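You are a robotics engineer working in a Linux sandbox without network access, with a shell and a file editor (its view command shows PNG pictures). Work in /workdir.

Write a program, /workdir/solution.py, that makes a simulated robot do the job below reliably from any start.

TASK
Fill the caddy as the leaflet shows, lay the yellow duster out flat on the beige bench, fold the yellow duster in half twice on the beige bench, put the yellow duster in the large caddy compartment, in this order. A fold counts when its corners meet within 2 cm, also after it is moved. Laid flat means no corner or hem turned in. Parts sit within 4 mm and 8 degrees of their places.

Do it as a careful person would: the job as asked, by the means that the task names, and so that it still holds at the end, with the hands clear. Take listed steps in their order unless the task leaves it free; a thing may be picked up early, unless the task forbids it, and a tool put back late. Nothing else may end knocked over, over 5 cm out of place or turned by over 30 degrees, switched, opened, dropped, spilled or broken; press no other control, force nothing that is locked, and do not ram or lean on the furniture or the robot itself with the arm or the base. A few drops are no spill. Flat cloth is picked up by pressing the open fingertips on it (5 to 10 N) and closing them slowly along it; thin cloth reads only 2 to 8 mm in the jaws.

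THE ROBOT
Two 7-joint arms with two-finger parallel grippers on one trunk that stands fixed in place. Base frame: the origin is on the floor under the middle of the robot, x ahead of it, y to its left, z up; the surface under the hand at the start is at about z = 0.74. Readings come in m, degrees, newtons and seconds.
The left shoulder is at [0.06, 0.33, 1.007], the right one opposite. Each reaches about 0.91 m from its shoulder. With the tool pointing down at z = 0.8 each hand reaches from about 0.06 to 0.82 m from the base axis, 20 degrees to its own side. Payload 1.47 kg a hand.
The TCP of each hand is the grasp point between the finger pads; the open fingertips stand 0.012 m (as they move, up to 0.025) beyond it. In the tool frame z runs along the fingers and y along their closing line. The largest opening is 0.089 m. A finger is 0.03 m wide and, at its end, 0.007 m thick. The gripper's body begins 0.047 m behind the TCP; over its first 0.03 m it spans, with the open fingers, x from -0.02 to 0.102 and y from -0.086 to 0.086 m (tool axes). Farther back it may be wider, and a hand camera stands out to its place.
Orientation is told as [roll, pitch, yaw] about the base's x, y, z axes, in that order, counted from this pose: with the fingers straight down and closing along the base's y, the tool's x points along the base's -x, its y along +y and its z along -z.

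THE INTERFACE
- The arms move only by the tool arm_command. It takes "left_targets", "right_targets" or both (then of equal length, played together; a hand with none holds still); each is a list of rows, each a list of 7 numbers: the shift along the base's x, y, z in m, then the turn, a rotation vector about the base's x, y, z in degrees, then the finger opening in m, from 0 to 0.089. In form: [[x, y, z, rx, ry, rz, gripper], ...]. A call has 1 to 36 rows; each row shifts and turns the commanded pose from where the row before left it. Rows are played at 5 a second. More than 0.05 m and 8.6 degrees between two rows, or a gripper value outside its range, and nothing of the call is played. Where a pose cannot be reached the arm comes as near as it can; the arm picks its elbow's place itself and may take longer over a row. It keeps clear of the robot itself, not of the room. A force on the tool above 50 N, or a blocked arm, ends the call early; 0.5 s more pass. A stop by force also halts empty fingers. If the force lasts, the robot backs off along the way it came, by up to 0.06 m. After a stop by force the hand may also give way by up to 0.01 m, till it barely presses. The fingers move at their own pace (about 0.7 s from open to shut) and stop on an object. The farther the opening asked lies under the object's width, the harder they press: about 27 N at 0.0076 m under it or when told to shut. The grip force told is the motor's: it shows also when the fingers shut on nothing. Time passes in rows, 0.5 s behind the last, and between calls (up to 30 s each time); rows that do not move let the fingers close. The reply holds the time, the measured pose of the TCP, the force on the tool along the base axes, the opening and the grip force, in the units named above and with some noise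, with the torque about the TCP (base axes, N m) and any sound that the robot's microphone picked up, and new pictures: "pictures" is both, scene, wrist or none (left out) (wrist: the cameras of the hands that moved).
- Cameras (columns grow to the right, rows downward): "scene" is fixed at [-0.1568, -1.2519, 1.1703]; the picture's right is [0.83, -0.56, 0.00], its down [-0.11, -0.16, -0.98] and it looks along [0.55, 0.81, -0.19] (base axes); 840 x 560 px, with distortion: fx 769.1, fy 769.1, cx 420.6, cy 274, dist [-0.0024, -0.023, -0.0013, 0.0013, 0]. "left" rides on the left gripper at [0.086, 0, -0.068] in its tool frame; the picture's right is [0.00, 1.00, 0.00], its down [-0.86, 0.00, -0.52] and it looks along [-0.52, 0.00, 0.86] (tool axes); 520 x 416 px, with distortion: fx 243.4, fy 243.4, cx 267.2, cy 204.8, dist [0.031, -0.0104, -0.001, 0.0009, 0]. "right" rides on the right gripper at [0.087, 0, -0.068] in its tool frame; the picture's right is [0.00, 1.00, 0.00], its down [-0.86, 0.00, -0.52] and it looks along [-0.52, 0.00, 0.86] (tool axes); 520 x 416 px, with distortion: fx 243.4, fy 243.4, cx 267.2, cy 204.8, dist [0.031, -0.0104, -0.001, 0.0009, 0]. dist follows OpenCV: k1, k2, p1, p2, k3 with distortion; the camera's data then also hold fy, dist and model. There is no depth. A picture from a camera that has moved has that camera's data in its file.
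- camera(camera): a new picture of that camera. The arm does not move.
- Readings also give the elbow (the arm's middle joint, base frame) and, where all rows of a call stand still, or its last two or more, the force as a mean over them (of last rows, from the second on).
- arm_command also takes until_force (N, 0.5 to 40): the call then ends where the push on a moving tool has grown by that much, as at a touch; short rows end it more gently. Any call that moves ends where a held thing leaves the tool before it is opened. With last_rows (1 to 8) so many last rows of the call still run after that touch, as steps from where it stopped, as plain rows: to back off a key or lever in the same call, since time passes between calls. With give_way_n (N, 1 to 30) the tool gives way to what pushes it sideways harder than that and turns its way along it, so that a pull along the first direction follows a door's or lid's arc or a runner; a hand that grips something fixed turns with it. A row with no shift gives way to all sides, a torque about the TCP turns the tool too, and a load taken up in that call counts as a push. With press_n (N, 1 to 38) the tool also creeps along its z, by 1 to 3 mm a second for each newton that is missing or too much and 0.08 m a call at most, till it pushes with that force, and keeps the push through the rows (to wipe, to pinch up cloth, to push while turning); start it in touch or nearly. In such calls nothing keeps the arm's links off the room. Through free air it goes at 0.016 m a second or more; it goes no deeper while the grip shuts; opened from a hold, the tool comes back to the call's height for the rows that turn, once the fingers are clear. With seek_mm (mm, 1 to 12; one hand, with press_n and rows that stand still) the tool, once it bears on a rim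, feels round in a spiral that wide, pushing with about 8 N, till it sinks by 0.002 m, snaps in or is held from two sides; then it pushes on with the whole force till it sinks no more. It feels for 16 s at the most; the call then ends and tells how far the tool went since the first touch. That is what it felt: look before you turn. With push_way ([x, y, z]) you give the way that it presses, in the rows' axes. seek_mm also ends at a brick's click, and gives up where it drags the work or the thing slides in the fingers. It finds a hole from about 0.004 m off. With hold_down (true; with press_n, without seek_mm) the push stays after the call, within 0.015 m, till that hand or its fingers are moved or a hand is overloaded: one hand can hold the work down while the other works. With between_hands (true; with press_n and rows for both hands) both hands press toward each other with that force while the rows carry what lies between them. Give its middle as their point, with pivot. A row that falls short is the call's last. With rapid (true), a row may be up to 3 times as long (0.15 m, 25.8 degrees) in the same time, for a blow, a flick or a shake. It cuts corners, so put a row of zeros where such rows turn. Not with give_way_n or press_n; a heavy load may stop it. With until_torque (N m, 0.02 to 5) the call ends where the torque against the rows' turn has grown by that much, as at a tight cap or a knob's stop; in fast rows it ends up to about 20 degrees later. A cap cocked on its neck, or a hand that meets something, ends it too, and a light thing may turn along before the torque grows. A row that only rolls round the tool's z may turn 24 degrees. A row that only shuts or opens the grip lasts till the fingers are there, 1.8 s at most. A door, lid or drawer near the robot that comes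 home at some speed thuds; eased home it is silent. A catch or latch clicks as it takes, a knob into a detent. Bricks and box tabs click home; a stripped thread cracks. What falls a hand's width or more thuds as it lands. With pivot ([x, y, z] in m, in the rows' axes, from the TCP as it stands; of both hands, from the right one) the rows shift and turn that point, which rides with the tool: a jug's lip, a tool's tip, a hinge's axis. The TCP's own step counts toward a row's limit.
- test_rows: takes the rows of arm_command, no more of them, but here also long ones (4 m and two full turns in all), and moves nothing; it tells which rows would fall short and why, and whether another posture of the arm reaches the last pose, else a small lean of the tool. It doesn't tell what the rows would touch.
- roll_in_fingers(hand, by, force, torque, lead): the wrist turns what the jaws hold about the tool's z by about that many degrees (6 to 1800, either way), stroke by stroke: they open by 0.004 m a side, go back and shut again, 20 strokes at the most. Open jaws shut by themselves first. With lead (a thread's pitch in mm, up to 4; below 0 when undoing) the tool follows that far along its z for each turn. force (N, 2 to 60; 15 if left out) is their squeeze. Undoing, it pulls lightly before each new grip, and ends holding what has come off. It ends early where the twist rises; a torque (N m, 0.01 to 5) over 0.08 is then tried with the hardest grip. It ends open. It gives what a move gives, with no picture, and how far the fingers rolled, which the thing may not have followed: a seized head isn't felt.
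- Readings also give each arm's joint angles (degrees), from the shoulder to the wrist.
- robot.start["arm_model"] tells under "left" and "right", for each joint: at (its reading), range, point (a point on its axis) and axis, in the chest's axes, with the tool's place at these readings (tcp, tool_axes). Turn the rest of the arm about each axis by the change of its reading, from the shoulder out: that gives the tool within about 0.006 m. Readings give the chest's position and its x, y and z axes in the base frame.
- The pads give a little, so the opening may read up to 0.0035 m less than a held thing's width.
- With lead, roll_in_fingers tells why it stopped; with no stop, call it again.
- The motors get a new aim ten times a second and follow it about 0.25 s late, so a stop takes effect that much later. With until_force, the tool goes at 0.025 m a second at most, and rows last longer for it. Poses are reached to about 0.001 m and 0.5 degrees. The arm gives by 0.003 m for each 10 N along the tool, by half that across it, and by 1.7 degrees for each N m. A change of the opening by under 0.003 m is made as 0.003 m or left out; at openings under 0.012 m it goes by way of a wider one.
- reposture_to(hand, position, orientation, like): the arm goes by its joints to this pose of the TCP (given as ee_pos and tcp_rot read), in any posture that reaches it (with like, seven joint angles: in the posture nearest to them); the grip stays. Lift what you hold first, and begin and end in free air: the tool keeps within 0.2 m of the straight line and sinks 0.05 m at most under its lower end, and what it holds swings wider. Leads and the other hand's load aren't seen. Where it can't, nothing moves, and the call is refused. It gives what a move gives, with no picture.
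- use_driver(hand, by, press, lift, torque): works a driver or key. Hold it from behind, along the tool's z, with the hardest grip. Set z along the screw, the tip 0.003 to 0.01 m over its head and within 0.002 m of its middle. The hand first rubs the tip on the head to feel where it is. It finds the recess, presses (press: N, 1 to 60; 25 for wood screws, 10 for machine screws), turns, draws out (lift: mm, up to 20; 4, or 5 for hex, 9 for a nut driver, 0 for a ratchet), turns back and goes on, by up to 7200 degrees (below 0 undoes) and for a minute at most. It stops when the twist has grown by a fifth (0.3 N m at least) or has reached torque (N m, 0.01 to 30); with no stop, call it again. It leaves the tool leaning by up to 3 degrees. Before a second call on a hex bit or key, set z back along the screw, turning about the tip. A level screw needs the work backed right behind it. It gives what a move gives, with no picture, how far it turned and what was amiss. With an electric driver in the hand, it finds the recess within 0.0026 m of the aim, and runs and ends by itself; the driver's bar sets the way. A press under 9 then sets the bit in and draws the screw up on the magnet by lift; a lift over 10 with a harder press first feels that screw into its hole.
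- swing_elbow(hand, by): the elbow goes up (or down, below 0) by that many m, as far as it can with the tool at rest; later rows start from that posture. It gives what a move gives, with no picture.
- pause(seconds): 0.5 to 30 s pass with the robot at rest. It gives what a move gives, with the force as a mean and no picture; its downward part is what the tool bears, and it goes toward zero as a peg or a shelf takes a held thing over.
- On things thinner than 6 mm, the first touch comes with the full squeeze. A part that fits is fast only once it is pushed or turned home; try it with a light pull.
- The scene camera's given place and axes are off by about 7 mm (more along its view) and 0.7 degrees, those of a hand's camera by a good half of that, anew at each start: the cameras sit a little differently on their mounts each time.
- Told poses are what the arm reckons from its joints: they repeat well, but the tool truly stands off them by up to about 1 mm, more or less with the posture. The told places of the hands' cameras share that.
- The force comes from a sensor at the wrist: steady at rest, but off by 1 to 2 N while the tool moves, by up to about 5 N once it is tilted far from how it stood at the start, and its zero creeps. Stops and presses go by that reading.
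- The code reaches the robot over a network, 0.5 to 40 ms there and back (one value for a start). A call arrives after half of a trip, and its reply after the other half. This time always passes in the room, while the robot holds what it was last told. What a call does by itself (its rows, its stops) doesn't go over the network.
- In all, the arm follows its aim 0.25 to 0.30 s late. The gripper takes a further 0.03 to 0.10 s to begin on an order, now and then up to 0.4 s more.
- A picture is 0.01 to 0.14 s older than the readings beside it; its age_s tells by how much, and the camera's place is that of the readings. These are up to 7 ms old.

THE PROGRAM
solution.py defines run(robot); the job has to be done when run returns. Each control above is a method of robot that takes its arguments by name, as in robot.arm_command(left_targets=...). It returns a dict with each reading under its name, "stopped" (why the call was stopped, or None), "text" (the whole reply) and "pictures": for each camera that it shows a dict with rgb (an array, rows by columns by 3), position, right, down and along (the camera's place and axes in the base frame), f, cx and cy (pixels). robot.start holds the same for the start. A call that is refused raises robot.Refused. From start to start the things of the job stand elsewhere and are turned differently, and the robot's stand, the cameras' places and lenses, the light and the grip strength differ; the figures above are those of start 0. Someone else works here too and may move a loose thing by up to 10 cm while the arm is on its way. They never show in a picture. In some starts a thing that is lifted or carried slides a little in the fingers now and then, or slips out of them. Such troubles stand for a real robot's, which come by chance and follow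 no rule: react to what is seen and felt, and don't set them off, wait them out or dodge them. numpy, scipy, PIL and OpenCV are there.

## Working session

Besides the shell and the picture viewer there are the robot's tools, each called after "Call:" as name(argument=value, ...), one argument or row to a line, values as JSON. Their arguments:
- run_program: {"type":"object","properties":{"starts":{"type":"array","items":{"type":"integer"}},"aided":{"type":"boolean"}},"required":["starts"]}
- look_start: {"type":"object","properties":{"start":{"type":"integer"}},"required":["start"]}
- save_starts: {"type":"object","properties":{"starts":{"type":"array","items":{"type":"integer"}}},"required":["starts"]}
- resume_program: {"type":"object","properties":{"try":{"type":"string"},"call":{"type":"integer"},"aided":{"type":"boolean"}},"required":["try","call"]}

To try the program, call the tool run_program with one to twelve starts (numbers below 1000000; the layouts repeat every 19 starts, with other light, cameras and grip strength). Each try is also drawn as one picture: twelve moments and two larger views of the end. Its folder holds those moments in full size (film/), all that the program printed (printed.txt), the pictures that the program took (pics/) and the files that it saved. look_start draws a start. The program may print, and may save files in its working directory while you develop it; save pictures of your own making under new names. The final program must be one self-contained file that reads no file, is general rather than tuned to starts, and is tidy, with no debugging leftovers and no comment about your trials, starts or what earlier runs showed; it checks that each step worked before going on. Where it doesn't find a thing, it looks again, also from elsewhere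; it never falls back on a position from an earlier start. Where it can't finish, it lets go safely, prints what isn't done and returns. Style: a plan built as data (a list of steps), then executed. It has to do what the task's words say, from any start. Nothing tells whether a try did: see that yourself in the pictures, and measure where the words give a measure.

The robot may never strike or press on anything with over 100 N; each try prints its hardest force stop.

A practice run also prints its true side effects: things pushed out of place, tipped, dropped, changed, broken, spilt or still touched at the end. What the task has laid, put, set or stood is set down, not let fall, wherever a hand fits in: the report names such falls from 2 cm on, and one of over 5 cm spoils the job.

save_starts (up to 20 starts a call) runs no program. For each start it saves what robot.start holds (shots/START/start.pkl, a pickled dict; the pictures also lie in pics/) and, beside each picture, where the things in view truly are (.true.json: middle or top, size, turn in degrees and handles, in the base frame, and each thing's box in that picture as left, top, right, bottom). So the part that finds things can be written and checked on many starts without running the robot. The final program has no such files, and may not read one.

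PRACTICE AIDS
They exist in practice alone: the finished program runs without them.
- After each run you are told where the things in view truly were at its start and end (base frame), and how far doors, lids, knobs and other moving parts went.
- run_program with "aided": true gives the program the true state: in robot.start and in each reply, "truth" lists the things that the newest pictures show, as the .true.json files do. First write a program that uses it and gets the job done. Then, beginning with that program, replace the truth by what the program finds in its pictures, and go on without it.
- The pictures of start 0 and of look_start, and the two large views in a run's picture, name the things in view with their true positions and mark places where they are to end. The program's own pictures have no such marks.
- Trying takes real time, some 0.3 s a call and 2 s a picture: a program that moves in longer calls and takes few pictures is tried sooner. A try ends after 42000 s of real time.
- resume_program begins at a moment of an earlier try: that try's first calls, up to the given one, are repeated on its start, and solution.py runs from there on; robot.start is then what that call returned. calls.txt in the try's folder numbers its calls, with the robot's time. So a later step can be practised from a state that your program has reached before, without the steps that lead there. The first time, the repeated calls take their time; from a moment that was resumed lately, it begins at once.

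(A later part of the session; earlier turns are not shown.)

```bash
cd /workdir && cat src/60_caddy.py src/90_plan.py; cat dev/c.py dev/wrap.py tools/b.sh
```

```text
# ---------------------------------------------------------------- filling the caddy

SLOT_SEARCH = [(0, 0, 0), (0.8, 0, 0), (-0.8, 0, 0), (0, 0.7, 0), (0, -0.7, 0), (1.6, 0, 0), (-1.6, 0, 0),
               *product((0.6, -0.6), (0.8, -0.8), (0.3, -0.3)), *product((0, 1.3, -1.3), (1.5, -1.5), (0,))]


class Packer:
    """Moves the kit's parts with the left hand."""

    def __init__(self, hands, scene):
        self.hands = hands
        self.scene = scene

    def fit(self, part):
        """Brings the part to its place in the caddy and checks it there."""
        for _ in range(5):
            if part.shape.round:
                self.scene.read_label(part)
            turns = (0, 180) if part in DIVIDERS else (0,)
            if self.move(part, [self.scene.home(part).then(Pose(0, 0, yaw)) for yaw in turns]):
                if self.sits_right(part):
                    return
        raise Trouble(f"the {part.name} is not in its place")

    def move(self, part, goals):
        choice = choose_grip(self.hands, part, self.scene.where[part], goals, self.scene.obstacles(part))
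        if choice is None:
            raise Trouble(f"the {part.name} cannot be reached")
        grip, goal, lift = choice
        log('PLAN',part.name,self.scene.where[part],goal,lift,grip.point,yaw_and_lean(grip.axes))
        if not self.take(part, grip, lift):
            return False
        tin(self.hands,part,grip,'lifted')
        self.hands.travel(LEFT, *grip.on(goal, lift))
        tin(self.hands,part,grip,'carried')
        self.check_hold(part)
        return self.put(part, grip, self.scene.caddy.sees(goal), lift)

    def take(self, part, grip, lift):
        hands, scene = self.hands, self.scene
        planned = scene.where[part]
        hands.rise(LEFT)
        hands.travel(LEFT, *grip.on(planned, lift if part in DIVIDERS else 0.11))
        for up in (None, 0.05):
            if up:
                hands.go(LEFT, Aim(*grip.on(scene.where[part], up)))
            hands.wait([LEFT], 1)
            ok = scene.follow(part, [hands.look(LEFT)])
            log('FOLLOW',part.name,ok,scene.where[part],terr(part,scene.where[part]))
            if not ok or norm(scene.where[part].centre - planned.centre) > 0.006:
                scene.hunt(part)
                return False
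        pose = scene.where[part]
        hands.grip([LEFT], part.approach, 4)
        if part in DIVIDERS and room_for(part, grip, pose, scene.caddy.world(CADDY.body)) < 0.003:
            self.lower(grip, pose, [(0.023, 0.002)], 3.0)
            for opening in (0.024, 0.034, part.approach):
                hands.grip([LEFT], opening)
        if self.lower(grip, pose, [(0.0, 0.004)], 3.0) > 0.004:
            hands.rise(LEFT)
            return False
        hands.grip([LEFT], part.shut, 4)
        tin(self.hands,part,grip,'gripped')
        hands.shift(LEFT, UP * 0.03, step=0.01)
        hands.go(LEFT, Aim(*grip.on(pose, lift)))
        self.check_hold(part)
        return True

    def check_hold(self, part):
        if not (0.0015 < self.hands.width(LEFT) < part.width + 0.003 and self.hands.squeeze(LEFT) > 1.2):
            log('LOST',part.name,self.hands.place(LEFT),self.hands.width(LEFT),self.hands.squeeze(LEFT))
            self.hands.rise(LEFT); self.hands.grip([LEFT],OPEN); list(self.scene.look_around())
            log('LIES',[{k:v for k,v in TRUTH[n].items() if k not in('size','name')} for n in tnames(part) if n in TRUTH],self.scene.caddy,self.scene.rack)
            raise Trouble('lost '+part.name)

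    def sight_caddy(self, part, grip):
        """Looks for the caddy past the part in the hand."""
        hands, scene = self.hands, self.scene
        hands.wait([LEFT], 1)
        view, axes = hands.look(LEFT), hands.axes(LEFT)
        top = grip.holding(UP * part.shape.top, hands.place(LEFT), axes)
        held = Pose(top[0], top[1], bearing((axes @ grip.axes.T)[:, 0]), top[2] - part.shape.top)
        before = scene.caddy
        ok = scene.find_caddy([view.without([grip.holding(part.shape.body, hands.place(LEFT), axes)])])
        log('HOVER',part.name,ok,before.sees(scene.caddy),'TRUE',tslide(part,held))

    def lower(self, grip, pose, stages, force):
        """Lowers the tool through the stages (height, step a row) until it touches; tells its height over the pose."""
        place, axes = grip.on(pose)
        heights = [self.hands.aim[LEFT].place[2] - place[2]]
        self.hands.go(LEFT, Aim(place + UP * heights[0], axes))
        for height, step in stages:
            heights += list(np.linspace(heights[-1], height, max(math.ceil((heights[-1] - height) / step), 0) + 1)[1:])
        self.hands.go(LEFT, *[Aim(place + UP * height) for height in heights], until_force=force)
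        return self.hands.place(LEFT)[2] - place[2]

    def slot_in(self, part, grip, inside):
        """Feels for the slot: first lengthwise past the caddy's rim, then sideways between the ribs."""
        hands, goal = self.hands, self.scene.caddy.then(inside)
        ribs = 0.043 if part is LONG else 0.021
        if part is not LONG:
            off_wall = self.scene.caddy.then(replace(inside, y=inside.y + 0.002))
            self.lower(grip, off_wall, [(0.04, 0.003), (0.034, 0.005)], 2.0)
        for across, along, yaw in SLOT_SEARCH:
            aim = goal.then(Pose(across / 1000, along / 1000, yaw))
            height = self.lower(grip, aim, [(ribs + 0.007, 0.002), (ribs - 0.004, 0.0008)], 2.0)
            through = not hands.reading["stopped"]
            if through:
                height = self.lower(grip, aim, [(0.01, 0.003), (-0.005, 0.0015)], 4.0)
            e=goal.local(grip.holding(UP*0.765,hands.place(LEFT),hands.axes(LEFT)))
            log('DOWN',part.name,across,along,yaw,through,round(height,4),np.round(e[:2]*1000,1),hands.reading['left_torque'])
            self.check_hold(part)
            if height < ribs - 0.004:
                return True
            hands.shift(LEFT, UP * (0.007 if part is LONG else 0.004))
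        return False

    def put(self, part, grip, inside, lift):
        hands, scene = self.hands, self.scene
        scene.where.pop(part, None)
        hands.go(LEFT, Aim(*grip.on(scene.caddy.then(inside), min(lift, 0.1))))
        self.sight_caddy(part, grip)
        goal = scene.caddy.then(inside)
        hands.go(LEFT, Aim(*grip.on(goal, 0.068)))
        self.check_hold(part)
        if part in LOOSE:
            log('DOWN',part.name,round(self.lower(grip, goal, [(0.016, 0.005), (-0.005, 0.0015)], 2.0),4))
        elif not self.slot_in(part, grip, inside):
            tin(self.hands,part,grip,'blocked')
            raise Trouble('blocked')
        tin(self.hands,part,grip,'down')
        self.check_hold(part)
        hands.grip([LEFT], part.width + (0.005 if part is PAD else 0.01))
        hands.shift(LEFT, UP * 0.04, step=0.02)
        hands.go(LEFT, Aim(*grip.on(goal, lift), OPEN))
        scene.where[part] = goal
        return True

    def sits_right(self, part):
        hands, scene = self.hands, self.scene
        views = [hands.look(LEFT), hands.look_at(LEFT, at(scene.where[part].centre, BENCH + 0.06), 60, 35, 0.32)]
        a = scene.find_caddy(views)
        b = scene.follow(part, views, 8)
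        pose = scene.where[part]
        if part.shape.round:
            pose.yaw, strength = label_yaw(part.shape, scene.uncovered(views, pose.centre, part), pose)
            log('label',strength)
        miss = scene.home(part).sees(pose)
        log('SITS',part.name,a,b,miss,'true',terr(part,tpose('caddy').then(part.home)))
        return True


# ---------------------------------------------------------------- the job

@dataclass
class Step:
    """One step of the job. Its action checks its own result; if that fails, the job goes back to the step named."""
    name: str
    action: Callable
    again_from: str = None


def make_plan(scene, packer, folder):
    spread = "lay the duster out flat"
    return [Step("find the kit", scene.survey),
            *[Step(f"put the {part.name} in its place", partial(packer.fit, part)) for part in DIVIDERS + LOOSE],
            Step(spread, folder.spread),
            Step("fold the duster in half", folder.halve, again_from=spread),
            Step("fold the duster in half again", folder.quarter, again_from=spread),
            Step("put the duster in the large compartment", folder.stow, again_from=spread)]


def execute(plan, retries=4):
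    """Works through the plan; gives the steps that are not done."""
    names, index = [step.name for step in plan], 0
    while index < len(plan):
        try:
            log('STEP',names[index])  #DEV
            plan[index].action()
            index += 1
        except Trouble as trouble:
            print(f"Could not {names[index]}: {trouble}.")
            if plan[index].again_from is None or retries == 0:
                break
            index, retries = names.index(plan[index].again_from), retries - 1
    return names[index:]


def run(robot):
    hands = Hands(robot)
    scene = Scene(hands)
    hands.park(RIGHT)
    undone = execute(make_plan(scene, Packer(hands, scene), Folder(hands, scene)))
    for hand in HANDS:
        hands.park(hand)
    print("Not done: " + "; ".join(undone) + "." if undone else "The job is done.")
def run(robot):
    H=Hands(robot); S=Scene(H); F=Folder(H,S)
    H.park(RIGHT)
    execute(make_plan(S,Packer(H,S),F)[:-4],1)

import pickle as _pk, time as _tm, sys as _sys, traceback as _tb
np.set_printoptions(precision=4,suppress=True,linewidth=200)
_log=open('log.txt','w')
def log(*a): _log.write(' '.join(str(x) for x in a)+'\n'); _log.flush()
_print=print
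def print(*a): _print(*a); log('PRINT',*a)
TRUTH={}
Pose.__repr__=lambda p:f"({p.x*1000:.1f},{p.y*1000:.1f},{wrap(p.yaw):.2f}"+(f",z{p.lift*1000:.0f})" if abs(p.lift)>1e-4 else ")")
def tpose(n): t=TRUTH.get(n); return Pose(*t['centre'][:2],t['yaw']+90) if t else Pose(0,0,0)
def terr(part,pose):
    """true pose seen from the given one"""
    ns={'long divider':['long divider'],'sponge':['pink sponge'],'cream cleaner':['cream cleaner bottle'],'glass spray':['glass spray bottle']}.get(part.name,['short divider0','short divider1'])
    return min((replace(pose,lift=0).sees(tpose(n)) for n in ns),key=lambda p:norm(p.centre))
def tnames(part): return {'long divider':['long divider'],'sponge':['pink sponge'],'cream cleaner':['cream cleaner bottle'],'glass spray':['glass spray bottle']}.get(part.name,['short divider0','short divider1'])
def tslide(part,held):
    ts=[TRUTH[n] for n in tnames(part) if n in TRUTH]
    if not ts: return ''
    t=max(ts,key=lambda t:t['centre'][2]); d=held.sees(Pose(*t['centre'][:2],t['yaw']+90))
    return f"{replace(d,lift=0)} dz{(t['centre'][2]+t['size'][2]/2-held.lift-part.shape.top)*1000:.0f} tilt{t.get('tilt')}"
class _Rec:
    def __init__(s,r): s._r=r; s.start={"arm_model":ARM,**r.start}; s.Refused=r.Refused; s.n=0; s.last={}; s.t0=_tm.time(); s.clock=0; s.note(r.start)
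    def note(s,r):
        k=0
        for t in r.get('truth') or []:
            n=t['name']
            if n=='short divider': n+=str(k); k+=1
            TRUTH[n]=t
    def __getattr__(s,name):
        f=getattr(s._r,name)
        def call(**kw):
            r=f(**kw); s.n+=1; s.note(r); s.clock=r.get('clock',s.clock)
            fr=_sys._getframe(1); names=[]
            while fr and len(names)<3:
                n=fr.f_code.co_name
                if n not in ('play','move','go','look','shift','<module>','<lambda>','run','_run','<listcomp>','<genexpr>') and fr.f_code.co_filename==call.__code__.co_filename: names.append(n)
                fr=fr.f_back
            tag='<'.join(names)
            if name=='camera':
                p=r['pictures'][kw['camera']]
                _pk.dump({'tag':tag,'cam':kw['camera'],'truth':r.get('truth'),'reading':{k:v for k,v in getattr(s,'last',{}).items() if k not in('pictures','text')},'pic':dict(p)},open(f'v_{s.n:04d}.pkl','wb'))
                log(f'  #{s.n} camera {kw["camera"]} {tag}')
            elif name=='test_rows': log(f'  #{s.n} test {tag}',[str(v)[:110] for k,v in r.items() if 'short' in k])
            else:
                s.last=r
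                hs=[h for h in HANDS if h+'_targets' in kw or kw.get('hand')==h] or HANDS
                ex=[l[:150] for l in r['text'].split('\n') if not l.startswith(('clock','left_','right_','chest')) and 'joints allow' not in l]
                log(f'  #{s.n} {s.clock:.0f}s/{_tm.time()-s.t0:.0f} {tag}',*[f"{h[0]}:{np.array(r[h+'_ee_pos'])} {np.array(r[h+'_tcp_rot'])} F{np.array(r[h+'_wrist_force'])} T{np.array(r[h+'_torque'])} w{r[h+'_grip_width']} j{np.round(r[h+'_joint angles']).astype(int).tolist()}".replace('  ',' ') for h in hs],*ex)
            return r
        return call
_run=run
def run(robot):
    try: _run(_Rec(robot))
    except Exception as e: log(_tb.format_exc()); print("CRASH",repr(e))
def tcloth():
    t=TRUTH.get('yellow duster')
    if not t: return ''
    C=np.array(t['own_corners']); g=[round(norm(C[i]-C[j])*1000) for i,j in ((0,1),(1,2),(2,3),(3,0),(0,2),(1,3))]
    return f"open {t['lies_open']} top {t['top_z']} gaps {g} at {np.round(C.mean(0)[:2],3)} z {[int(z*1000-741) for z in C[:,2]]}"
def tnear(p):
    t=TRUTH.get('yellow duster')
    if not t: return ''
    d=np.linalg.norm((np.array(t['own_corners'])-p)[:,:2],axis=1); return f"c{d.argmin()}:{d.min()*1000:.0f}"
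Pinch.__repr__=lambda p:f"({p.point[0]:.3f},{p.point[1]:.3f},{wrap(p.yaw):.0f})"
def peek(H,tag,cam='scene'):
    H.robot.camera(camera=cam); t=TRUTH.get('yellow duster')
    if t: C=np.array(t['own_corners']); log('PEEK',tag,tcloth().split(' at ')[0],np.round((C-vec(*C.mean(0)[:2],0.741))*1000).astype(int).tolist())
def tin(H,part,grip,tag):
    H.look(LEFT); ts=[TRUTH[n] for n in tnames(part) if n in TRUTH]
    if not ts: return
    mid=UP*(part.shape.top-ts[0]['size'][2]/2); c=grip.holding(mid,H.place(LEFT),H.axes(LEFT))
    t=min(ts,key=lambda t:norm(c-t['centre'])); d=(np.array(t['centre'])-c)@H.axes(LEFT)*1000
    yaw=wrap(t['yaw']+90-bearing((H.axes(LEFT)@grip.axes.T)[:,0]))
    log('INHAND',part.name,tag,np.round(d,1),'yaw',round(yaw),'tilt',t.get('tilt'),'w',H.width(LEFT),H.squeeze(LEFT),'BIG' if norm(d)>3.5 or t.get('tilt',0)>2 else '')
#!/bin/bash
# b.sh [experiment file] : development build
cd /workdir; cat src/*.py $1 dev/arm.py dev/wrap.py > solution.py; python -m py_compile solution.py && rm -rf __pycache__
```

```bash
cd /workdir && cat src/70_sheet.py; sed -n 1,200p src/80_duster.py
```

```text
# ---------------------------------------------------------------- seeing the duster

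SIDE = 0.3
STRIDE = 0.002


def yellowness(view, bare):
    """For each pixel, from 0 on the bench to 1 on the duster; `bare` are points that mostly lie on bare bench."""
    warm, blue = view.smooth[..., :2].mean(2), view.smooth[..., 2]
    pixels = view.project(bare)
    tints = view.sample(blue / (warm + 1), pixels)[view.shows(pixels) & (view.sample(warm, pixels) > 50)]
    tints = tints[(tints > 0.55) & (tints < 1.0)]
    expected = warm * (np.median(tints) if len(tints) else 0.75)
    return np.clip((expected - blue) / (expected + 10) / 0.6, 0, 1)


def line_through(points):
    """The middle of the points, their line's direction from first to last, and how far they stray from it."""
    middle = points.mean(0)
    _, spreads, axes = np.linalg.svd(points - middle, full_matrices=False)
    return middle, axes[0] * np.sign(axes[0] @ (points[-1] - points[0])), spreads[1] / math.sqrt(len(points))


def crossing(first, second):
    (start, along, _), (other, other_along, _) = first, second
    return start + along * (left_of(other_along) @ (other - start)) / (left_of(other_along) @ along)


@dataclass
class Pinch:
    """Where a hand's fingertips are, and the tool's yaw: the pleat between them runs along it."""
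    point: np.ndarray
    yaw: float

    def moved(self, offset):
        return Pinch(self.point + offset, self.yaw)


class Sheet:
    """The duster's outline, anticlockwise, with how far from flat on the bench each point of it is."""

    def __init__(self, views, centre, z=BENCH + 0.001):
        self.views, self.points = views, grid(centre, (0.32, 0.36), 0.001, z)
        shares = [self.yellow_in(view) for view in views]
        least, most = (np.nan_to_num(pick.reduce(shares)) for pick in (np.fmin, np.fmax))
        labels, _ = ndimage.label(ndimage.binary_opening(least > 0.5, iterations=2))
        sizes = np.bincount(labels.ravel(), minlength=2)[1:]
        self.area = sizes.max() * 1e-6
        if self.area < 0.004:
            return
        self.inside = ndimage.binary_fill_holes(ndimage.binary_dilation(labels == 1 + sizes.argmax(), iterations=4)
                                                & (least > 0.5))
        self.area, self.centre = self.inside.sum() * 1e-6, self.points[self.inside].mean(0)
        self.trace()
        around = self.outline + 0.004 * self.outward
        self.whole = (np.any([view.shows(view.project(around)) for view in views], 0).all()
                      and np.isfinite(self.beside(least, [0.004])).all())
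        self.raised = np.clip(self.beside(most - least, np.arange(-0.002, 0.02, 0.001)), 0, 1).sum(1) * 0.001
        self.disputed = self.points[most - least > 0.5]
        self.square_up()

    def yellow_in(self, view):
        """How yellow the view shows each point of the map; not a number where it is hidden or dark."""
        pixels = view.project(self.points)
        shown = view.shows(pixels) & (view.sample(view.light, pixels) > 25)
        return np.where(shown, view.sample(yellowness(view, self.points[::10, ::10]), pixels), np.nan)

    def still_in(self, view):
        """Whether the view shows the duster where it was."""
        return (self.yellow_in(view)[ndimage.binary_erosion(self.inside, iterations=9)] < 0.3).sum() < 300

    def ruffled(self):
        """The area of the thin shadows that a turned-in hem or corner throws on the duster's top."""
        inner, depths = ndimage.binary_erosion(self.inside, iterations=9), []
        nearest = tuple(ndimage.distance_transform_edt(~ndimage.binary_erosion(self.inside, iterations=5),
                                                       return_distances=False, return_indices=True))
        for view in self.views:
            pixels = view.project(self.points + UP * 0.005)
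            light = ndimage.gaussian_filter(np.log(view.sample(view.light, pixels) + 1)[nearest], 1.5)
            depths.append(np.where(view.shows(pixels), ndimage.black_tophat(light, 17), 0))
        return (np.median(depths, 0)[inner] > 0.05).sum() * 1e-6

    def curled(self):
        """The largest area about a corner on which the views disagree, as they do where it stands up."""
        return max((np.linalg.norm(self.disputed - corner, axis=1) < 0.03).sum() for corner in self.corners) * 1e-6

    def innermost(self):
        """Points on the duster, those first that lie farthest from its outline."""
        depths = ndimage.distance_transform_edt(self.inside)[::15, ::15]
        return self.points[::15, ::15][depths > 15][np.argsort(-depths[depths > 15])]

    def trace(self):
        contours, _ = cv2.findContours(self.inside.astype(np.uint8), cv2.RETR_EXTERNAL, cv2.CHAIN_APPROX_NONE)
        cells = max(contours, key=len)[:, 0]
        ring = ndimage.gaussian_filter1d(self.points[cells[:, 1], cells[:, 0]], 1.5, axis=0, mode="wrap")
        ring = np.concatenate([ring, ring[:1]])
        run = np.concatenate([[0], np.cumsum(np.linalg.norm(np.diff(ring, axis=0), axis=1))])
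        self.outline = np.column_stack([np.interp(np.arange(0, run[-1], STRIDE), run, axis) for axis in ring.T])
        along = np.roll(self.outline, -3, 0) - np.roll(self.outline, 3, 0)
        self.outward = np.cross(along, UP) / np.maximum(np.linalg.norm(along, axis=1, keepdims=True), 1e-9)

    def beside(self, image, offsets):
        """A map's values at those distances outside each point of the outline."""
        spots = self.outline[:, None] + self.outward[:, None] * np.asarray(offsets)[:, None]
        cells = (spots - self.points[0, 0])[..., :2] / 0.001
        return ndimage.map_coordinates(image, np.moveaxis(cells, -1, 0), order=1, cval=np.nan)

    def stretch(self, start, end):
        """The indices of the outline from one to the other."""
        return np.arange(start, start + (end - start) % len(self.outline) + 1) % len(self.outline)

    def spots(self):
        """Places on the outline, each with how much it looks like a true corner."""
        ring, arm = self.outline, round(0.024 / STRIDE)
        back, ahead = (np.roll(ring, side * arm, 0) - ring for side in (1, -1))
        angles = np.degrees(np.arctan2(np.cross(ahead, back)[:, 2], (ahead * back).sum(1))) % 360
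        sharp = (angles == ndimage.minimum_filter1d(angles, 2 * arm, mode="wrap")) & (angles < 135)
        spots = [(k, 0.0) for k in range(0, len(ring), arm) if 150 < angles[k] < 200]
        for k in np.flatnonzero(sharp):
            sides = self.stretch(k - 18, k - 3), self.stretch(k + 3, k + 18)
            before, after = (line_through(ring[side]) for side in sides)
            angle = math.degrees(math.acos(np.clip(-before[1] @ after[1], -1, 1)))
            blunt = norm(crossing(before, after) - ring[k]) if 30 < angle < 150 else 0.0
            raised = float(np.nanmean(self.raised[self.stretch(k - 15, k + 15)]))
            spots.append((int(k), 1 / (1 + ((angle - 90) / 18) ** 2 + (blunt / 0.006) ** 2 + (raised / 0.005) ** 2
                                       + ((before[2] + after[2]) / 0.0015) ** 2)))
        return spots

    def hem_pinch(self, index, way, inward):
        """The pinch so far inside the outline, with its yaw along the outline: anticlockwise for a way of 1."""
        behind, here, ahead = self.outline.take([index - 6 * way, index, index + 6 * way], 0, mode="wrap")
        return Pinch(at(here + inward * way * left_of(level(ahead - behind)), BENCH), bearing(ahead - behind))

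    def pairs(self, inward):
        """Pairs of pinches, those first that are likeliest to lie on one near hem; corners are left free to hang."""
        options = []
        for (start, merit), (end, other_merit) in permutations(self.spots(), 2):
            between, (first, second) = self.stretch(start, end), self.outline[[start, end]]
            apart = norm(second - first)
            if apart < 0.315 and len(between) * STRIDE < 0.33:
                score = merit + other_merit + 0.3 * np.mean(self.raised[between] < 0.004) + apart - first[0] - second[0]
                for inset in (25, 17, 9):
                    pair = (self.hem_pinch(start + inset * (merit > 0), 1, inward),
                            self.hem_pinch(end - inset * (other_merit > 0), -1, inward))
                    if norm(pair[0].point - pair[1].point) > 0.135:
                        options.append((score + 0.004 * inset, pair))
        return [pair for _, pair in sorted(options, key=lambda option: -option[0])]

    def square_up(self):
        """Fits four straight sides: their corners and lengths, the outline's worst stray and its bluntest corner."""
        rough = cv2.boxPoints(cv2.minAreaRect(np.float32(self.outline[:, :2] * 1000))) / 1000
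        ends = sorted(int(np.argmin(np.linalg.norm(self.outline[:, :2] - corner, axis=1))) for corner in rough)
        sides = [self.outline[self.stretch(start, end)] for start, end in zip(ends, np.roll(ends, -1))]
        self.corners, self.stray = self.outline[ends], 1.0
        if min(map(len, sides)) >= 20:
            lines = [line_through(side[3:-3]) for side in sides]
            self.corners = np.array([crossing(lines[k - 1], lines[k]) for k in range(4)])
            strays = [np.abs((side - middle) @ left_of(along)).max() for side, (middle, along, _) in zip(sides, lines)]
            self.stray = max(*strays, *np.linalg.norm(self.corners - self.outline[ends], axis=1) / 2)
        self.sides = np.linalg.norm(np.roll(self.corners, -1, 0) - self.corners, axis=1)
        self.blunt = np.linalg.norm(self.corners - self.outline[ends], axis=1).max()

    def measures(self, length, width, stray):
        """Whether the outline is a clean rectangle with sides within those bounds."""
        pairs = sorted(self.sides.reshape(2, 2).T, key=sum)
        return self.stray < stray and all(low < side < high for (low, high), pair in zip((width, length), pairs)
                                          for side in pair)

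    def side_facing(self, way):
        """The pose of the middle of the side that faces that way, with x across the duster, and the span across."""
        middles = (self.corners + np.roll(self.corners, -1, 0)) / 2
        spans = np.roll(middles, 2, 0) - middles
        k = np.argmin([level(span) @ way for span in spans])
        return Pose(*middles[k, :2], bearing(spans[k])), norm(spans[k])


# ---------------------------------------------------------------- handling the duster

HEM_PINCH, FOLD_PINCH = 0.04, 0.05
HANGING = 0.273
OVERHANG, TURNING_ROOM = 0.025, 0.04
OFF_MIDDLE = Pose(0, 0.016, 0)
COMPARTMENT = Pose(0, 0.054, 0)

# Ways to lay hanging cloth, as (x, height): first from the bench's edge, then from where the hands end.
LAY_OPEN = ((0.08, 0.298), (-0.03, 0.29), (-0.03, 0.2), (0.1, 0.17)), ((-0.09, 0.08), (0.0, 0.005))
LAY_HALVED = ((0.06, 0.16), (-0.025, 0.155), (-0.025, 0.1), (0.06, 0.085)), ((-0.06, 0.055), (0.0, 0.005))
BRUSH_HEM = (), ((0.0, 0.006), (0.07, 0.006), (0.06, 0.06))


def swing(start, end, count=6):
    """Stages from one to the other, rising first; a pair of hands turns about its middle."""
    stages, middles = [], [np.mean([pinch.point for pinch in ends.values()], 0) for ends in (start, end)]
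    for share in np.linspace(0, 1, count + 1)[1:]:
        late = share ** 1.5
        middle = middles[0] + (middles[1] - middles[0]) * vec(late, late, share ** 0.7)
        stages.append({})
        for hand in start:
            before, after = start[hand].point - middles[0], end[hand].point - middles[1]
            arm = heading(bearing(before) + late * wrap(bearing(after) - bearing(before)))
            stages[-1][hand] = Pinch(middle + arm * (norm(before) + late * (norm(after) - norm(before))),
                                     start[hand].yaw + late * (end[hand].yaw - start[hand].yaw))
    return stages


def edgewise(side, x, height, tilt, opening=0.0):
    """The left hand's aim with the nearer pad's front edge at x of the side's frame and the fingers tilted along x."""
    ahead = heading(side.yaw)
    lean = turn(-left_of(ahead) * tilt)
    axes = lean @ tool(side.yaw + 90)
    middle = side.world((x, 0, BENCH + height)) + lean @ ahead * max(opening, 0.004) / 2
    return Aim(middle - axes[:, 2] * tip_length(opening), axes, opening)


def scooping(side, over):
    """Aims that bring one finger under a side that overhangs the bench so far, and those that shut the other on it."""
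    way = [(-0.012, 0.09, 30), (-0.008, 0.003, 30), (0.012, -0.031, 30), (over - 0.006, -0.012, 33),
           (over - 0.004, 0.004, 38), (over + 0.002, 0.009, 40)]
    return ([edgewise(side, *stage, OPEN) for stage in way],
            [edgewise(side, over + 0.002, 0.01, 40, opening)
             for opening in (0.07, 0.055, 0.04, 0.028, 0.016, 0.006, 0, 0, 0)])


def turning_over(side, over, length):
    """Aims that carry a held side over in a low arc, in which the cloth's own curve keeps its corners up."""
    end = length - over - 0.012
    way = [(over + 0.01, 0.028, 28), (over + 0.03, 0.048, 12), (over + 0.06, 0.06, 0), (end - 0.11, 0.055, 0),
           (end - 0.03, 0.04, 0), (end - 0.008, 0.027, 0), (end, 0.014, 0)]
    return [edgewise(side, *stage) for stage in way]


class Folder:
    """Spreads, folds and stows the duster."""

    def __init__(self, hands, scene):
        self.hands = hands
        self.scene = scene
        self.centre = self.sheet = None
        self.rounds = 0

    def see(self):
        """Finds the duster's outline, from above and from three sides."""
        hands, spot = self.hands, self.work_spot()
        hands.rise(LEFT)
        hands.park(RIGHT)
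        places = [spot, spot - vec(0, 0.25, 0), at(self.scene.caddy.then(COMPARTMENT).centre, BENCH), spot]
        for centre in places if self.centre is None else [self.centre, *places]:
            for _ in range(2):
                views = [hands.look_from(LEFT, *self.viewpoint(centre, 180, 0))]
                sheet = Sheet(views, centre)
                if sheet.area < 0.004:
                    break
                centre = at(sheet.centre, BENCH)
                views += [hands.look_from(LEFT, *self.viewpoint(centre, yaw, 32)) for yaw in (90, 215, 335)]
                sheet = Sheet(views, centre)
                if sheet.area >= 0.004 and sheet.whole:
                    log('SEE',round(sheet.area/0.09,3),round(sheet.stray,4),np.round(sheet.sides*1000),'curl',round(sheet.curled()*1e6),'blunt',round(sheet.blunt*1000,1),'ruf',round(sheet.ruffled()*1e6),tcloth())  #DEV
                    self.sheet, self.centre = sheet, centre
                    return sheet
        raise Trouble("the duster was not found")

    def viewpoint(self, target, yaw, slant):
        """The reachable pose nearest to one that looks at the target along that heading and slant."""
        options = []
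        for change, less, nearer in product((0, 20, -20), (0, 8, 16, 24), (0, 0.05, 0.1, 0.15, 0.25)):
            eye = target + 0.4 * UP - heading(yaw + change) * (0.4 * math.tan(math.radians(slant - less)) - 0.06)
            axes = tool(yaw + change, min(max(CAMERA_TILT - slant + less, 0), 40))
            place = eye - axes @ CAMERA_IN_TOOL + nearer * level(SHOULDER[LEFT] - eye)
            options.append((abs(change) / 40 + less / 8 + nearer / 0.04, place, axes))
        for _, place, axes in sorted(options, key=lambda option: option[0]):
            if self.hands.posture(LEFT, place, axes) is not None:
                return place, axes
        raise Trouble("the duster lies out of sight")

    def fingertips(self, hand, pinch, opening=0.0, most=32):
        """The aim that puts the fingertips there, leaning no more than reach needs; or None."""
        out = at(pinch.point - SHOULDER[hand], 0.0)
        for lean in range(0, most + 1, 4):
            axes = leaning(pinch.yaw, left_of(level(out)) * lean * (1 if norm(out) < 0.3 else -1))
            place = pinch.point - axes[:, 2] * tip_length(opening) + UP * abs(axes[2, 1]) * (opening / 2 + 0.004)
            if self.hands.posture(hand, place, axes, opening) is not None:
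                return Aim(place, axes)
        return None

    def aims(self, stages, opening=0.0, most=32):
        """Each hand's aims through the stages; None if any of them is out of reach or too near to something."""
        paths, obstacles = {hand: [] for hand in stages[0]}, self.scene.obstacles()
        body = np.concatenate([box(*block) for block in gripper_blocks(opening)])
        for stage in stages:
            for hand, pinch in stage.items():
                aim = self.fingertips(hand, pinch, opening, most)
                if aim is None or gripper_gaps(aim.place, aim.axes, opening, obstacles).min() < 0.008:
                    return None
                paths[hand].append(aim)
            for one, other in permutations([path[-1] for path in paths.values()], 2):
                if gripper_gaps(one.place, one.axes, opening, body @ other.axes.T + other.place).min() < 0.004:
                    return None
        return paths

    def laying(self, end, way):
        """The stages of a way that draws hanging cloth over the bench's edge, which combs it straight, to its end."""
        edge = self.scene.edge - next(iter(end.values())).point[0]
        return [{hand: pinch.moved(vec(start + x, 0, height)) for hand, pinch in end.items()}
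                for start, curve in zip((edge, 0.0), way) for x, height in curve]

    def pinch(self, pinches, opening):
        """Takes the duster at those places; tells whether each hand holds it."""
        hands = self.hands
        low = {hand: Aim(pinch.point + UP * (0.0045 + tip_length(opening)), tool(pinch.yaw))
               for hand, pinch in pinches.items()}
        middle = np.mean([pinch.point for pinch in pinches.values()], 0)
        for hand, pinch in pinches.items():
            apart = level(pinch.point - middle) * max(0.12 - norm(pinch.point - middle), 0)
            standby = self.fingertips(hand, pinch.moved(apart + UP * (CLEAR - BENCH - 0.02)))
            hands.rise(hand)
            hands.travel(hand, standby.place, standby.axes)
        if not all(self.unmoved(hand) for hand in pinches):
            return False
        hands.move({hand: [Aim(aim.place + UP * 0.07, aim.axes, opening), aim] for hand, aim in low.items()}, step=0.03)
        hands.move({hand: [Aim()] * 3 + [Aim(opening=0.0)] * 3 for hand in pinches}, press_n=7)
        log('PINCH',[hands.width(h) for h in pinches],[np.round((hands.place(h)-low[h].place)*1000,1) for h in pinches])  #DEV
        if not self.holds(pinches):
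            self.release(pinches, opening)
        return self.holds(pinches)

    def unmoved(self, hand):
        return self.sheet.still_in(self.hands.look(hand))

    def holds(self, hands):
        return all(0.0012 < self.hands.width(hand) < 0.018 and self.hands.aim[hand].opening == 0 for hand in hands)

    def release(self, hands, opening):
        self.hands.move({hand: [Aim(opening=opening)] * 3 + [Aim(self.hands.aim[hand].place + UP * 0.06)]
                         for hand in hands}, step=0.03)

    def set_down(self):
        """Lays the duster on the work spot if a hand still holds it, and frees both hands."""
        hands, spot = self.hands, self.work_spot()
        holder = next((hand for hand in HANDS if self.holds([hand])), None)
        log('SETDOWN',holder,tcloth())  #DEV
        for hand in HANDS:
            if hand != holder:
                hands.grip([hand], HEM_PINCH)
                hands.park(hand)
        if holder:
            yaw = hands.arm[holder].outward(spot) + 180
            high, *down = (self.fingertips(holder, Pinch(spot + vec(x, 0, height), yaw))
                           for x, height in ((-0.1, 0.36), (-0.1, 0.26), (0.06, 0.02)))
            hands.rise(holder, high.place[2])
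            hands.travel(holder, high.place, high.axes)
            hands.go(holder, *down, step=0.025)
            self.release([holder], 0.06)
            self.centre = spot

    def fetch(self):
        """Takes the duster with one hand from wherever it lies and sets it down on the work spot."""
        for point, hand, yaw in product(self.sheet.innermost()[:150], HANDS, range(0, 360, 45)):
            pinches = {hand: Pinch(at(point, BENCH + 0.006), yaw)}
            if self.aims([pinches], FOLD_PINCH, 0) and self.aims([{hand: pinches[hand].moved(UP * 0.19)}]):
                log('FETCH',pinches)  #DEV
                self.hands.park(RIGHT if hand == LEFT else LEFT)
                self.pinch(pinches, FOLD_PINCH)
                return self.set_down()
        raise Trouble("the duster cannot be reached")

    def stretch(self):
        """Moves the hands apart until the cloth between them is taut; tells how far apart they are then."""
        hands = self.hands
        left, right = (hands.aim[hand].place for hand in HANDS)
        way = level(left - right)
        more = way * (0.36 - norm(left - right)) / 2
        hands.move({LEFT: [Aim(left + more)], RIGHT: [Aim(right - more)]}, step=0.002, until_force=2.5)
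        hands.move({hand: [Aim(hands.aim[hand].place - side * 0.002 * way)] for hand, side in zip(HANDS, (1, -1))})
        log('STRETCH',round(norm(hands.place(LEFT) - hands.place(RIGHT)),4))  #DEV
```

```bash
cd /workdir && sed -n 200,460p src/80_duster.py; cat tools/lib.py tools/s.sh; cat dev/r.py | head -60; cat dev/f.py | head -40
```

```text
        log('STRETCH',round(norm(hands.place(LEFT) - hands.place(RIGHT)),4))  #DEV
        return norm(hands.aim[LEFT].place - hands.aim[RIGHT].place)

    def spreading(self, spot, yaws, apart, way=LAY_OPEN):
        """The stages of a way that leaves the duster on the spot, held by its far hem with the hands so far apart."""
        return self.laying({hand: Pinch(spot + vec(HANGING - SIDE / 2, side * apart / 2, 0), yaws[hand])
                            for hand, side in zip(HANDS, (1, -1))}, way)

    def work_spot(self):
        """The middle of a free square of bench on which both hands can spread the duster."""
        obstacles, yaws = self.scene.obstacles(), {LEFT: -90, RIGHT: 90}
        for back, aside in sorted(product((0, 0.04, 0.08), np.arange(0, 0.3, 0.02)), key=sum):
            spot = vec(max(self.scene.edge + 0.19, 0.5) + back, -aside, BENCH)
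            if (np.abs(obstacles - spot)[:, :2].max(1).min() > SIDE / 2 + 0.04
                    and self.aims(self.spreading(spot, yaws, SIDE))
                    and self.aims(self.spreading(spot, yaws, SIDE, BRUSH_HEM), 0.06)):
                return spot
        raise Trouble("there is no room to spread the duster")

    def ways_to_open(self, spot, inward):
        """Yields pinches on the outline, best first, with the hands' yaws once aloft and their aims on the way up."""
        for ends in self.sheet.pairs(inward)[:400]:
            for pair, flips in product((ends, ends[::-1]), product((0, 180), repeat=2)):
                axis, apart = bearing(pair[0].point - pair[1].point), norm(pair[0].point - pair[1].point)
                pinches = {hand: Pinch(one.point, one.yaw + flip) for hand, one, flip in zip(HANDS, pair, flips)}
                yaws = {hand: pinches[hand].yaw + wrap(90 - axis) + wrap(axis + facing - one.yaw)
                        for hand, one, facing in zip(HANDS, pair, (180, 0))}
                if abs(wrap(90 - axis)) < 110 and self.aims([pinches], HEM_PINCH, 0):
                    lift = self.aims(swing(pinches, self.spreading(spot, yaws, apart)[0]))
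                    if lift and all(self.aims(self.spreading(spot, yaws, span)) for span in (apart, SIDE)):
                        log('PAIR',round(apart,3),round(axis),flips,tnear(pair[0].point),tnear(pair[1].point))  #DEV
                        yield pinches, yaws, lift

    def open_out(self, inward):
        """Takes the duster by two places on its outline, stretches it in the air and lays it down again."""
        hands, spot = self.hands, self.work_spot()
        pinches, yaws, lift = next(self.ways_to_open(spot, inward), (None,) * 3)
        if pinches is None:
            return self.fetch()
        if not self.pinch(pinches, HEM_PINCH):
            return None
        self.centre = spot
        if hands.move(lift) and self.holds(HANDS):
            apart = self.stretch()
            lay, brush = (self.aims(self.spreading(spot, yaws, apart, way), opening)
                          for way, opening in ((LAY_OPEN, 0.0), (BRUSH_HEM, 0.06)))
            if lay and hands.move({hand: lay[hand][1:] for hand in HANDS}, step=0.02):
                hands.grip(HANDS, 0.06)
                return hands.move(brush, step=0.012) if brush else self.release(HANDS, 0.06)
        return self.set_down()

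    def lies_flat(self, leeway):
        sheet = self.sheet
        return (sheet.measures((0.297, 0.32), (0.297, 0.32), 0.007 * leeway) and sheet.blunt < 0.0065 * leeway
                and sheet.curled() < 120e-6 * leeway ** 2 and sheet.ruffled() < 100e-6 * leeway)

    def spread(self):
        """Lays the duster out flat on the work spot."""
        self.rounds += 1
        if self.rounds > 1:
            self.set_down()
        for attempt in range(12):
            sheet = self.see()
            if self.lies_flat(1 + 0.1 * max(attempt - 4, 0)) and norm(sheet.centre - self.work_spot()) < 0.06:
                return
            self.open_out((0.016, 0.018, 0.022)[attempt % 3])
        raise Trouble("the duster does not lie flat")

    def ways_to_halve(self):
        """Yields pinches at both ends of the duster's middle line, and the hands' aims from there on."""
        side, width = self.sheet.side_facing(heading(90))
        places, y = [side.world((x, 0, BENCH)) for x in (0.019, width - 0.019)], self.work_spot()[1]
        for most, ahead, flips in product((0, 8, 16, 24), (0, 0.04, 0.08, 0.12), product((0, 180), repeat=2)):
            middle = vec(self.scene.edge + 0.245 + ahead, y, BENCH)
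            pinches, end = {}, {}
            for hand, place, sign, flip in zip(HANDS, places, (1, -1), flips):
                yaw = flip - 90 * sign
                pinches[hand] = Pinch(place, yaw + wrap(side.yaw + 90))
                end[hand] = Pinch(middle + vec(0, sign * (width / 2 - 0.019), 0), yaw)
            lay = self.laying(end, LAY_HALVED)
            paths = self.aims([pinches], FOLD_PINCH, 0) and self.aims(swing(pinches, lay[0], 4) + lay[1:], 0.0, most)
            if paths:
                log('HALVE',most,ahead,flips,pinches,end)  #DEV
                yield pinches, paths, middle - vec(SIDE / 4, 0, 0)

    def check_fold(self, length, width):
        """Raises unless the duster is a clean rectangle with sides within those bounds and nothing turned in."""
        sheet, leeway = self.sheet, 0.002 * (self.rounds - 1)
        bounds = [(low - leeway, high + leeway) for low, high in (length, width)]
        if not sheet.measures(*bounds, 0.009 + leeway) or sheet.ruffled() > 100e-6 * self.rounds:
            raise Trouble("the duster's corners do not meet")

    def halve(self):
        """Lifts the flat duster by its middle line, so that the halves hang together, and lays it down."""
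        pinches, paths, centre = next(self.ways_to_halve(), (None,) * 3)
        if pinches is None or not self.pinch(pinches, FOLD_PINCH):
            raise Trouble("the duster could not be taken by its middle")
        if not (self.hands.move(paths, step=0.017) and self.holds(HANDS)):
            raise Trouble("the duster was lost while it was folded")
        self.release(HANDS, 0.02)
        self.centre = centre
        self.see()
        peek(self.hands,'halved')  #DEV
        self.check_fold((0.29, 0.32), (0.14, 0.16))

    def reaches(self, aims):
        return all(self.hands.posture(LEFT, aim.place, aim.axes, aim.opening) is not None for aim in aims)

    def hover(self, aim):
        """Brings the open left hand to the aim; tells whether the duster still lies as seen."""
        hands = self.hands
        hands.rise(LEFT, aim.place[2])
        hands.travel(LEFT, aim.place, aim.axes)
        hands.grip([LEFT], OPEN, 2)
        return self.unmoved(LEFT)

    def slide(self, start, goal):
        """Presses the open fingertips on the duster at one pose and drags it to another; tells whether it did."""
        hands, twist, options = self.hands, wrap(goal.yaw - start.yaw), []
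        turned = goal.centre + vec(TURNING_ROOM * abs(twist) / 90, 0, 0)
        way = [(start.centre + share * (turned - start.centre), share) for share in np.linspace(0, 1, 7)]
        for yaw in (90, -90, 0, 180):
            stages = [Aim(at(place, BENCH + 0.004 + tip_length(OPEN)), tool(start.yaw + yaw + share * twist), OPEN)
                      for place, share in way + [(goal.centre, 1.0)]]
            if self.reaches(stages):
                postures = [hands.posture(LEFT, aim.place, aim.axes) for aim in stages]
                if np.abs(np.diff(postures, axis=0)).max() < 90:
                    options.append((np.abs(postures)[:, 6].max() + 50 * (yaw % 180 == 0), stages))
        if not options:
            raise Trouble("the duster cannot be reached to slide it")
        _, stages = min(options, key=lambda option: option[0])
        log('SLIDE',start,goal,yaw_and_lean(stages[0].axes)[0])  #DEV
        if not self.hover(replace(stages[0], place=stages[0].place + UP * 0.14)):
            return False
        hands.go(LEFT, Aim(stages[0].place + UP * 0.005), step=0.03)
        for _ in range(4):
            hands.move({LEFT: [Aim()] * 8}, press_n=3)
            if hands.force(LEFT)[2] > 2:
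                break
        for aim in stages:
            aim.place[2] = hands.aim[LEFT].place[2]
        hands.go(LEFT, *stages[1:], step=0.008, spin=5, press_n=3)
        hands.shift(LEFT, UP * 0.08)
        self.centre = at(goal.centre, BENCH)
        return True

    def bring_to_edge(self, way, y, length):
        """Slides the duster, that long, until its side that faces that way overhangs the bench; gives that side."""
        for _ in range(6):
            side, span = self.sheet.side_facing(way)
            log('SIDE',side,round(span,4),round(self.scene.edge-side.x,4))  #DEV
            if span < length - 0.008:
                side = side.then(Pose(span - length, 0, 0))
            elif abs(self.scene.edge - side.x - OVERHANG) < 0.004 and abs(side.yaw) < 3 and abs(side.y - y) < 0.02:
                return side
            middle, area = Pose(length / 2, 0, 0), self.sheet.area
            if self.slide(side.then(middle), Pose(self.scene.edge - OVERHANG, y, 0).then(middle)):
                way = heading(180)
            if abs(self.see().area / area - 1) > 0.15:
                break
        raise Trouble("the duster did not slide to the bench's edge")

    def station(self, length):
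        """The y at which the duster, that long, can be turned, taken at the bench's edge and carried over."""
        obstacles = cKDTree(self.scene.obstacles()[:, :2])
        for y in np.arange(0.02, -0.2, -0.02):
            side = Pose(self.scene.edge - OVERHANG, y, 0)
            held, middles = side.then(OFF_MIDDLE), side.world(box(length / 2 + vec(0, TURNING_ROOM), [0], [0]))
            if (obstacles.query(middles[:, :2])[0].min() > math.hypot(length, SIDE / 2) / 2 + 0.02
                    and self.reaches(scooping(held, OVERHANG)[0] + turning_over(held, OVERHANG, length))):
                return y
        raise Trouble("the bench's edge cannot be reached")

    def take_side(self, way, least):
        """Grips a side through all its layers, at least that thick, a little toward the loose hems on its left.

        Gives the pose of the place held, its overhang and the duster's length from there."""
        hands, (_, length) = self.hands, self.sheet.side_facing(way)
        y = self.station(length)
        for _ in range(3):
            side = self.bring_to_edge(way, y, length)
            peek(self.hands,'edge')  #DEV
            way, held, over = heading(180), side.then(OFF_MIDDLE), self.scene.edge - side.x
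            scoop, shut = scooping(held, over)
            if self.hover(scoop[0]):
                if hands.go(LEFT, *scoop[1:3], step=0.02) and hands.go(LEFT, *scoop[3:], *shut, step=0.008):
                    log('TAKE',hands.width(LEFT),hands.squeeze(LEFT))  #DEV
                    if hands.width(LEFT) > least:
                        return held, over, length
                    hands.go(LEFT, *shut[4::-1], scoop[-1])
                hands.shift(LEFT, vec(-0.03, 0, 0.06), step=0.01)
            self.see()
        raise Trouble("the duster's side could not be gripped")

    def let_fall_flat(self):
        """Opens a little and draws the fingers up, so that the side held upright falls flat."""
        self.hands.grip([LEFT], 0.021)
        self.hands.shift(LEFT, UP * 0.05, step=0.01)

    def quarter(self):
        """Takes one end of the once folded duster and lays it on the other."""
        held, over, length = self.take_side(heading(270), 0.0022)
        if not (self.hands.go(LEFT, *turning_over(held, over, length), step=0.015) and self.holds([LEFT])):
            raise Trouble("the duster was lost while it was folded")
        self.let_fall_flat()
        self.centre = held.world((0.75 * length, 0, BENCH))
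        self.see()
        log('QUARTER',held.sees(self.sheet.side_facing(heading(180))[0]),round(length,4)); peek(self.hands,'quartered')  #DEV
        self.check_fold((0.138, 0.161), (0.138, 0.161))

    def stowing(self, over, length):
        """Aims that lower the hanging duster at the compartment's far wall and lay it toward the near one."""
        side, hang = self.scene.caddy.then(COMPARTMENT).then(Pose(-length / 2, OFF_MIDDLE.y, 0)), length - over
        way = [(0.0, hang + 0.185), (length - 0.04, hang + 0.075), (length - 0.02, hang + 0.04),
               (length + 0.018, hang + 0.014)]
        way += [(length + 0.008 - (hang + 0.002) * math.sin(angle), 0.021 + (hang - 0.021) * math.cos(angle))
                for angle in np.radians((8, 25, 45, 65, 90))]
        aims = [next((aim for aim in (edgewise(side, x, height, tilt) for tilt in range(10, 55, 3))
                      if self.reaches([aim])), None) for x, height in way]
        if any(aim is None for aim in aims):
            raise Trouble("the large compartment cannot be reached")
        return aims

    def stow(self):
        """Takes the folded duster by its crease and lays it in the large compartment."""
        hands, scene = self.hands, self.scene
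        held, over, length = self.take_side(heading(180), 0.0036)
        lift = [edgewise(held, over + x, height, tilt)
                for x, height, tilt in ((0.01, 0.05, 35), (0.05, 0.12, 20), (0.09, 0.3, 10))]
        above = self.stowing(over, length)[0]
        if not (hands.go(LEFT, *lift, step=0.025) and hands.travel(LEFT, above.place, above.axes)):
            raise Trouble("the duster was lost on its way to the caddy")
        hands.wait([LEFT], 1)
        scene.find_caddy([hands.look(LEFT)])
        log('CADDY',scene.caddy,tpose('caddy'),hands.width(LEFT))  #DEV
        aims = self.stowing(over, length)
        if not (self.holds([LEFT]) and hands.go(LEFT, *aims[1:3], step=0.02) and hands.go(LEFT, *aims[3:], step=0.012)):
            raise Trouble("the duster could not be lowered into the caddy")
        self.let_fall_flat()
        self.check_stowed()

    def check_stowed(self):
        """Raises unless the duster lies on the large compartment's floor, with its corners still together."""
        hands, scene = self.hands, self.scene
        self.centre = at(scene.caddy.then(COMPARTMENT).centre, BENCH)
        views = [hands.look_from(LEFT, *self.viewpoint(self.centre, yaw, 8)) for yaw in (180, 90, 250)]
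        scene.find_caddy(views)
        sheet = self.sheet = Sheet(scene.uncovered(views), self.centre, CADDY_FLOOR + 0.006)
        peek(hands,'stowed'); log('STOWED',round(sheet.area/0.09,3),round(sheet.stray,4),np.round(sheet.sides*1000),'ruf',round(sheet.ruffled()*1e6),np.round(scene.caddy.then(COMPARTMENT).local(sheet.corners)[:,:2]*1000).tolist(),tcloth())  #DEV
        if sheet.area < 0.004 or np.abs(scene.caddy.then(COMPARTMENT).local(sheet.corners)[:, :2]).max() > 0.105:
            raise Trouble("the duster is not in the large compartment")
        self.check_fold((0.132, 0.166), (0.132, 0.166))
import glob,sys,pickle,json
for _f in sorted(glob.glob('/workdir/src/*.py')): exec(compile(open(_f).read(),_f,'exec'))
sys.path.insert(0,'/workdir/tools')
from montage import montage
from views import load
from layouts import things as layout
np.set_printoptions(precision=4,suppress=True,linewidth=180)
def u8(rgb,gain=1.0): return np.clip(np.asarray(rgb)[...,::-1]*gain,0,255).astype(np.uint8).copy()
def show(ims,cols=3,scale=1.0,labs=None): montage(ims,cols,'/workdir/viz/m.png',scale,labs or [str(i) for i in range(len(ims))])
def mk(r,m):
    h=r['cam']; rd=r['reading']; ro,pi,ya=rd[h+'_tcp_rot']
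    return View(r['pic'],m,[f@tool(ya,pi,ro).T+np.array(rd[h+'_ee_pos']) for f in finger_parts(rd[h+'_grip_width'])])
def err(p,t): return f"({(p.x-t['centre'][0])*1000:.1f},{(p.y-t['centre'][1])*1000:.1f},{wrap(p.yaw-t['yaw']-90):.1f})" if p else None
def tp(t): return Pose(*t['centre'][:2],t['yaw']+90)
def history(run,names=None):
    """prints the changes of the true poses over a run"""
    last={}
    for n,r in load(run).items():
        k=0
        for t in r['truth'] or []:
            nm=t['name']
            if nm=='short divider': nm+=str(k); k+=1
            if 'centre' not in t or nm in('yellow duster',) or (names and nm not in names): continue
            v=(t['centre'],t.get('yaw'),t.get('tilt'))
            if last.get(nm)!=v: print(n,r['tag'][:24],nm,*v)
            last[nm]=v
#!/bin/bash
# s.sh RUN pattern : filtered logs
for f in /workdir/runs/$1_*/log.txt; do echo "== $(basename $(dirname $f))"; grep -E "$2" $f | sed 's/j\[[^]]*\]//' | cut -c1-${3:-170}; done
STOW_ASIDE=0.018
def run(robot):
    H,S,F=tscene(robot,Pose(0.516,0.276,-1),Pose(0.3615,0.31,0)); F.unmoved=lambda h:True
    H.mount[LEFT]=np.array([0.00363, 0.00201, -0.0073, -0.26799, 0.12584, 0.42358])
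    for q in LOOSE: S.where[q]=S.home(q)
    F.rounds=1; F.centre=vec(0.28,0.02,BENCH); F.see()
    F.stow()
def scooping(side, over):
    way = [(-0.012, 0.09, 30), (-0.008, 0.003, 30), (0.012, -0.031, 30), (over - 0.006, -0.012, 33),
           (over - 0.004, 0.004, 30), (over + 0.004, 0.009, 22)]
    return ([edgewise(side, *stage, OPEN) for stage in way],
            [edgewise(side, over + 0.006, 0.011, 15, opening)
             for opening in (0.07, 0.055, 0.04, 0.028, 0.016, 0.006, 0, 0, 0)])
def tsheet():
    return np.array(TRUTH['yellow duster']['own_corners'])
def tscene(robot,caddy,rack):
    H=Hands(robot); S=Scene(H); F=Folder(H,S); S.caddy=caddy; S.rack=rack; H.wall=rack.y+0.28
    return H,S,F
```

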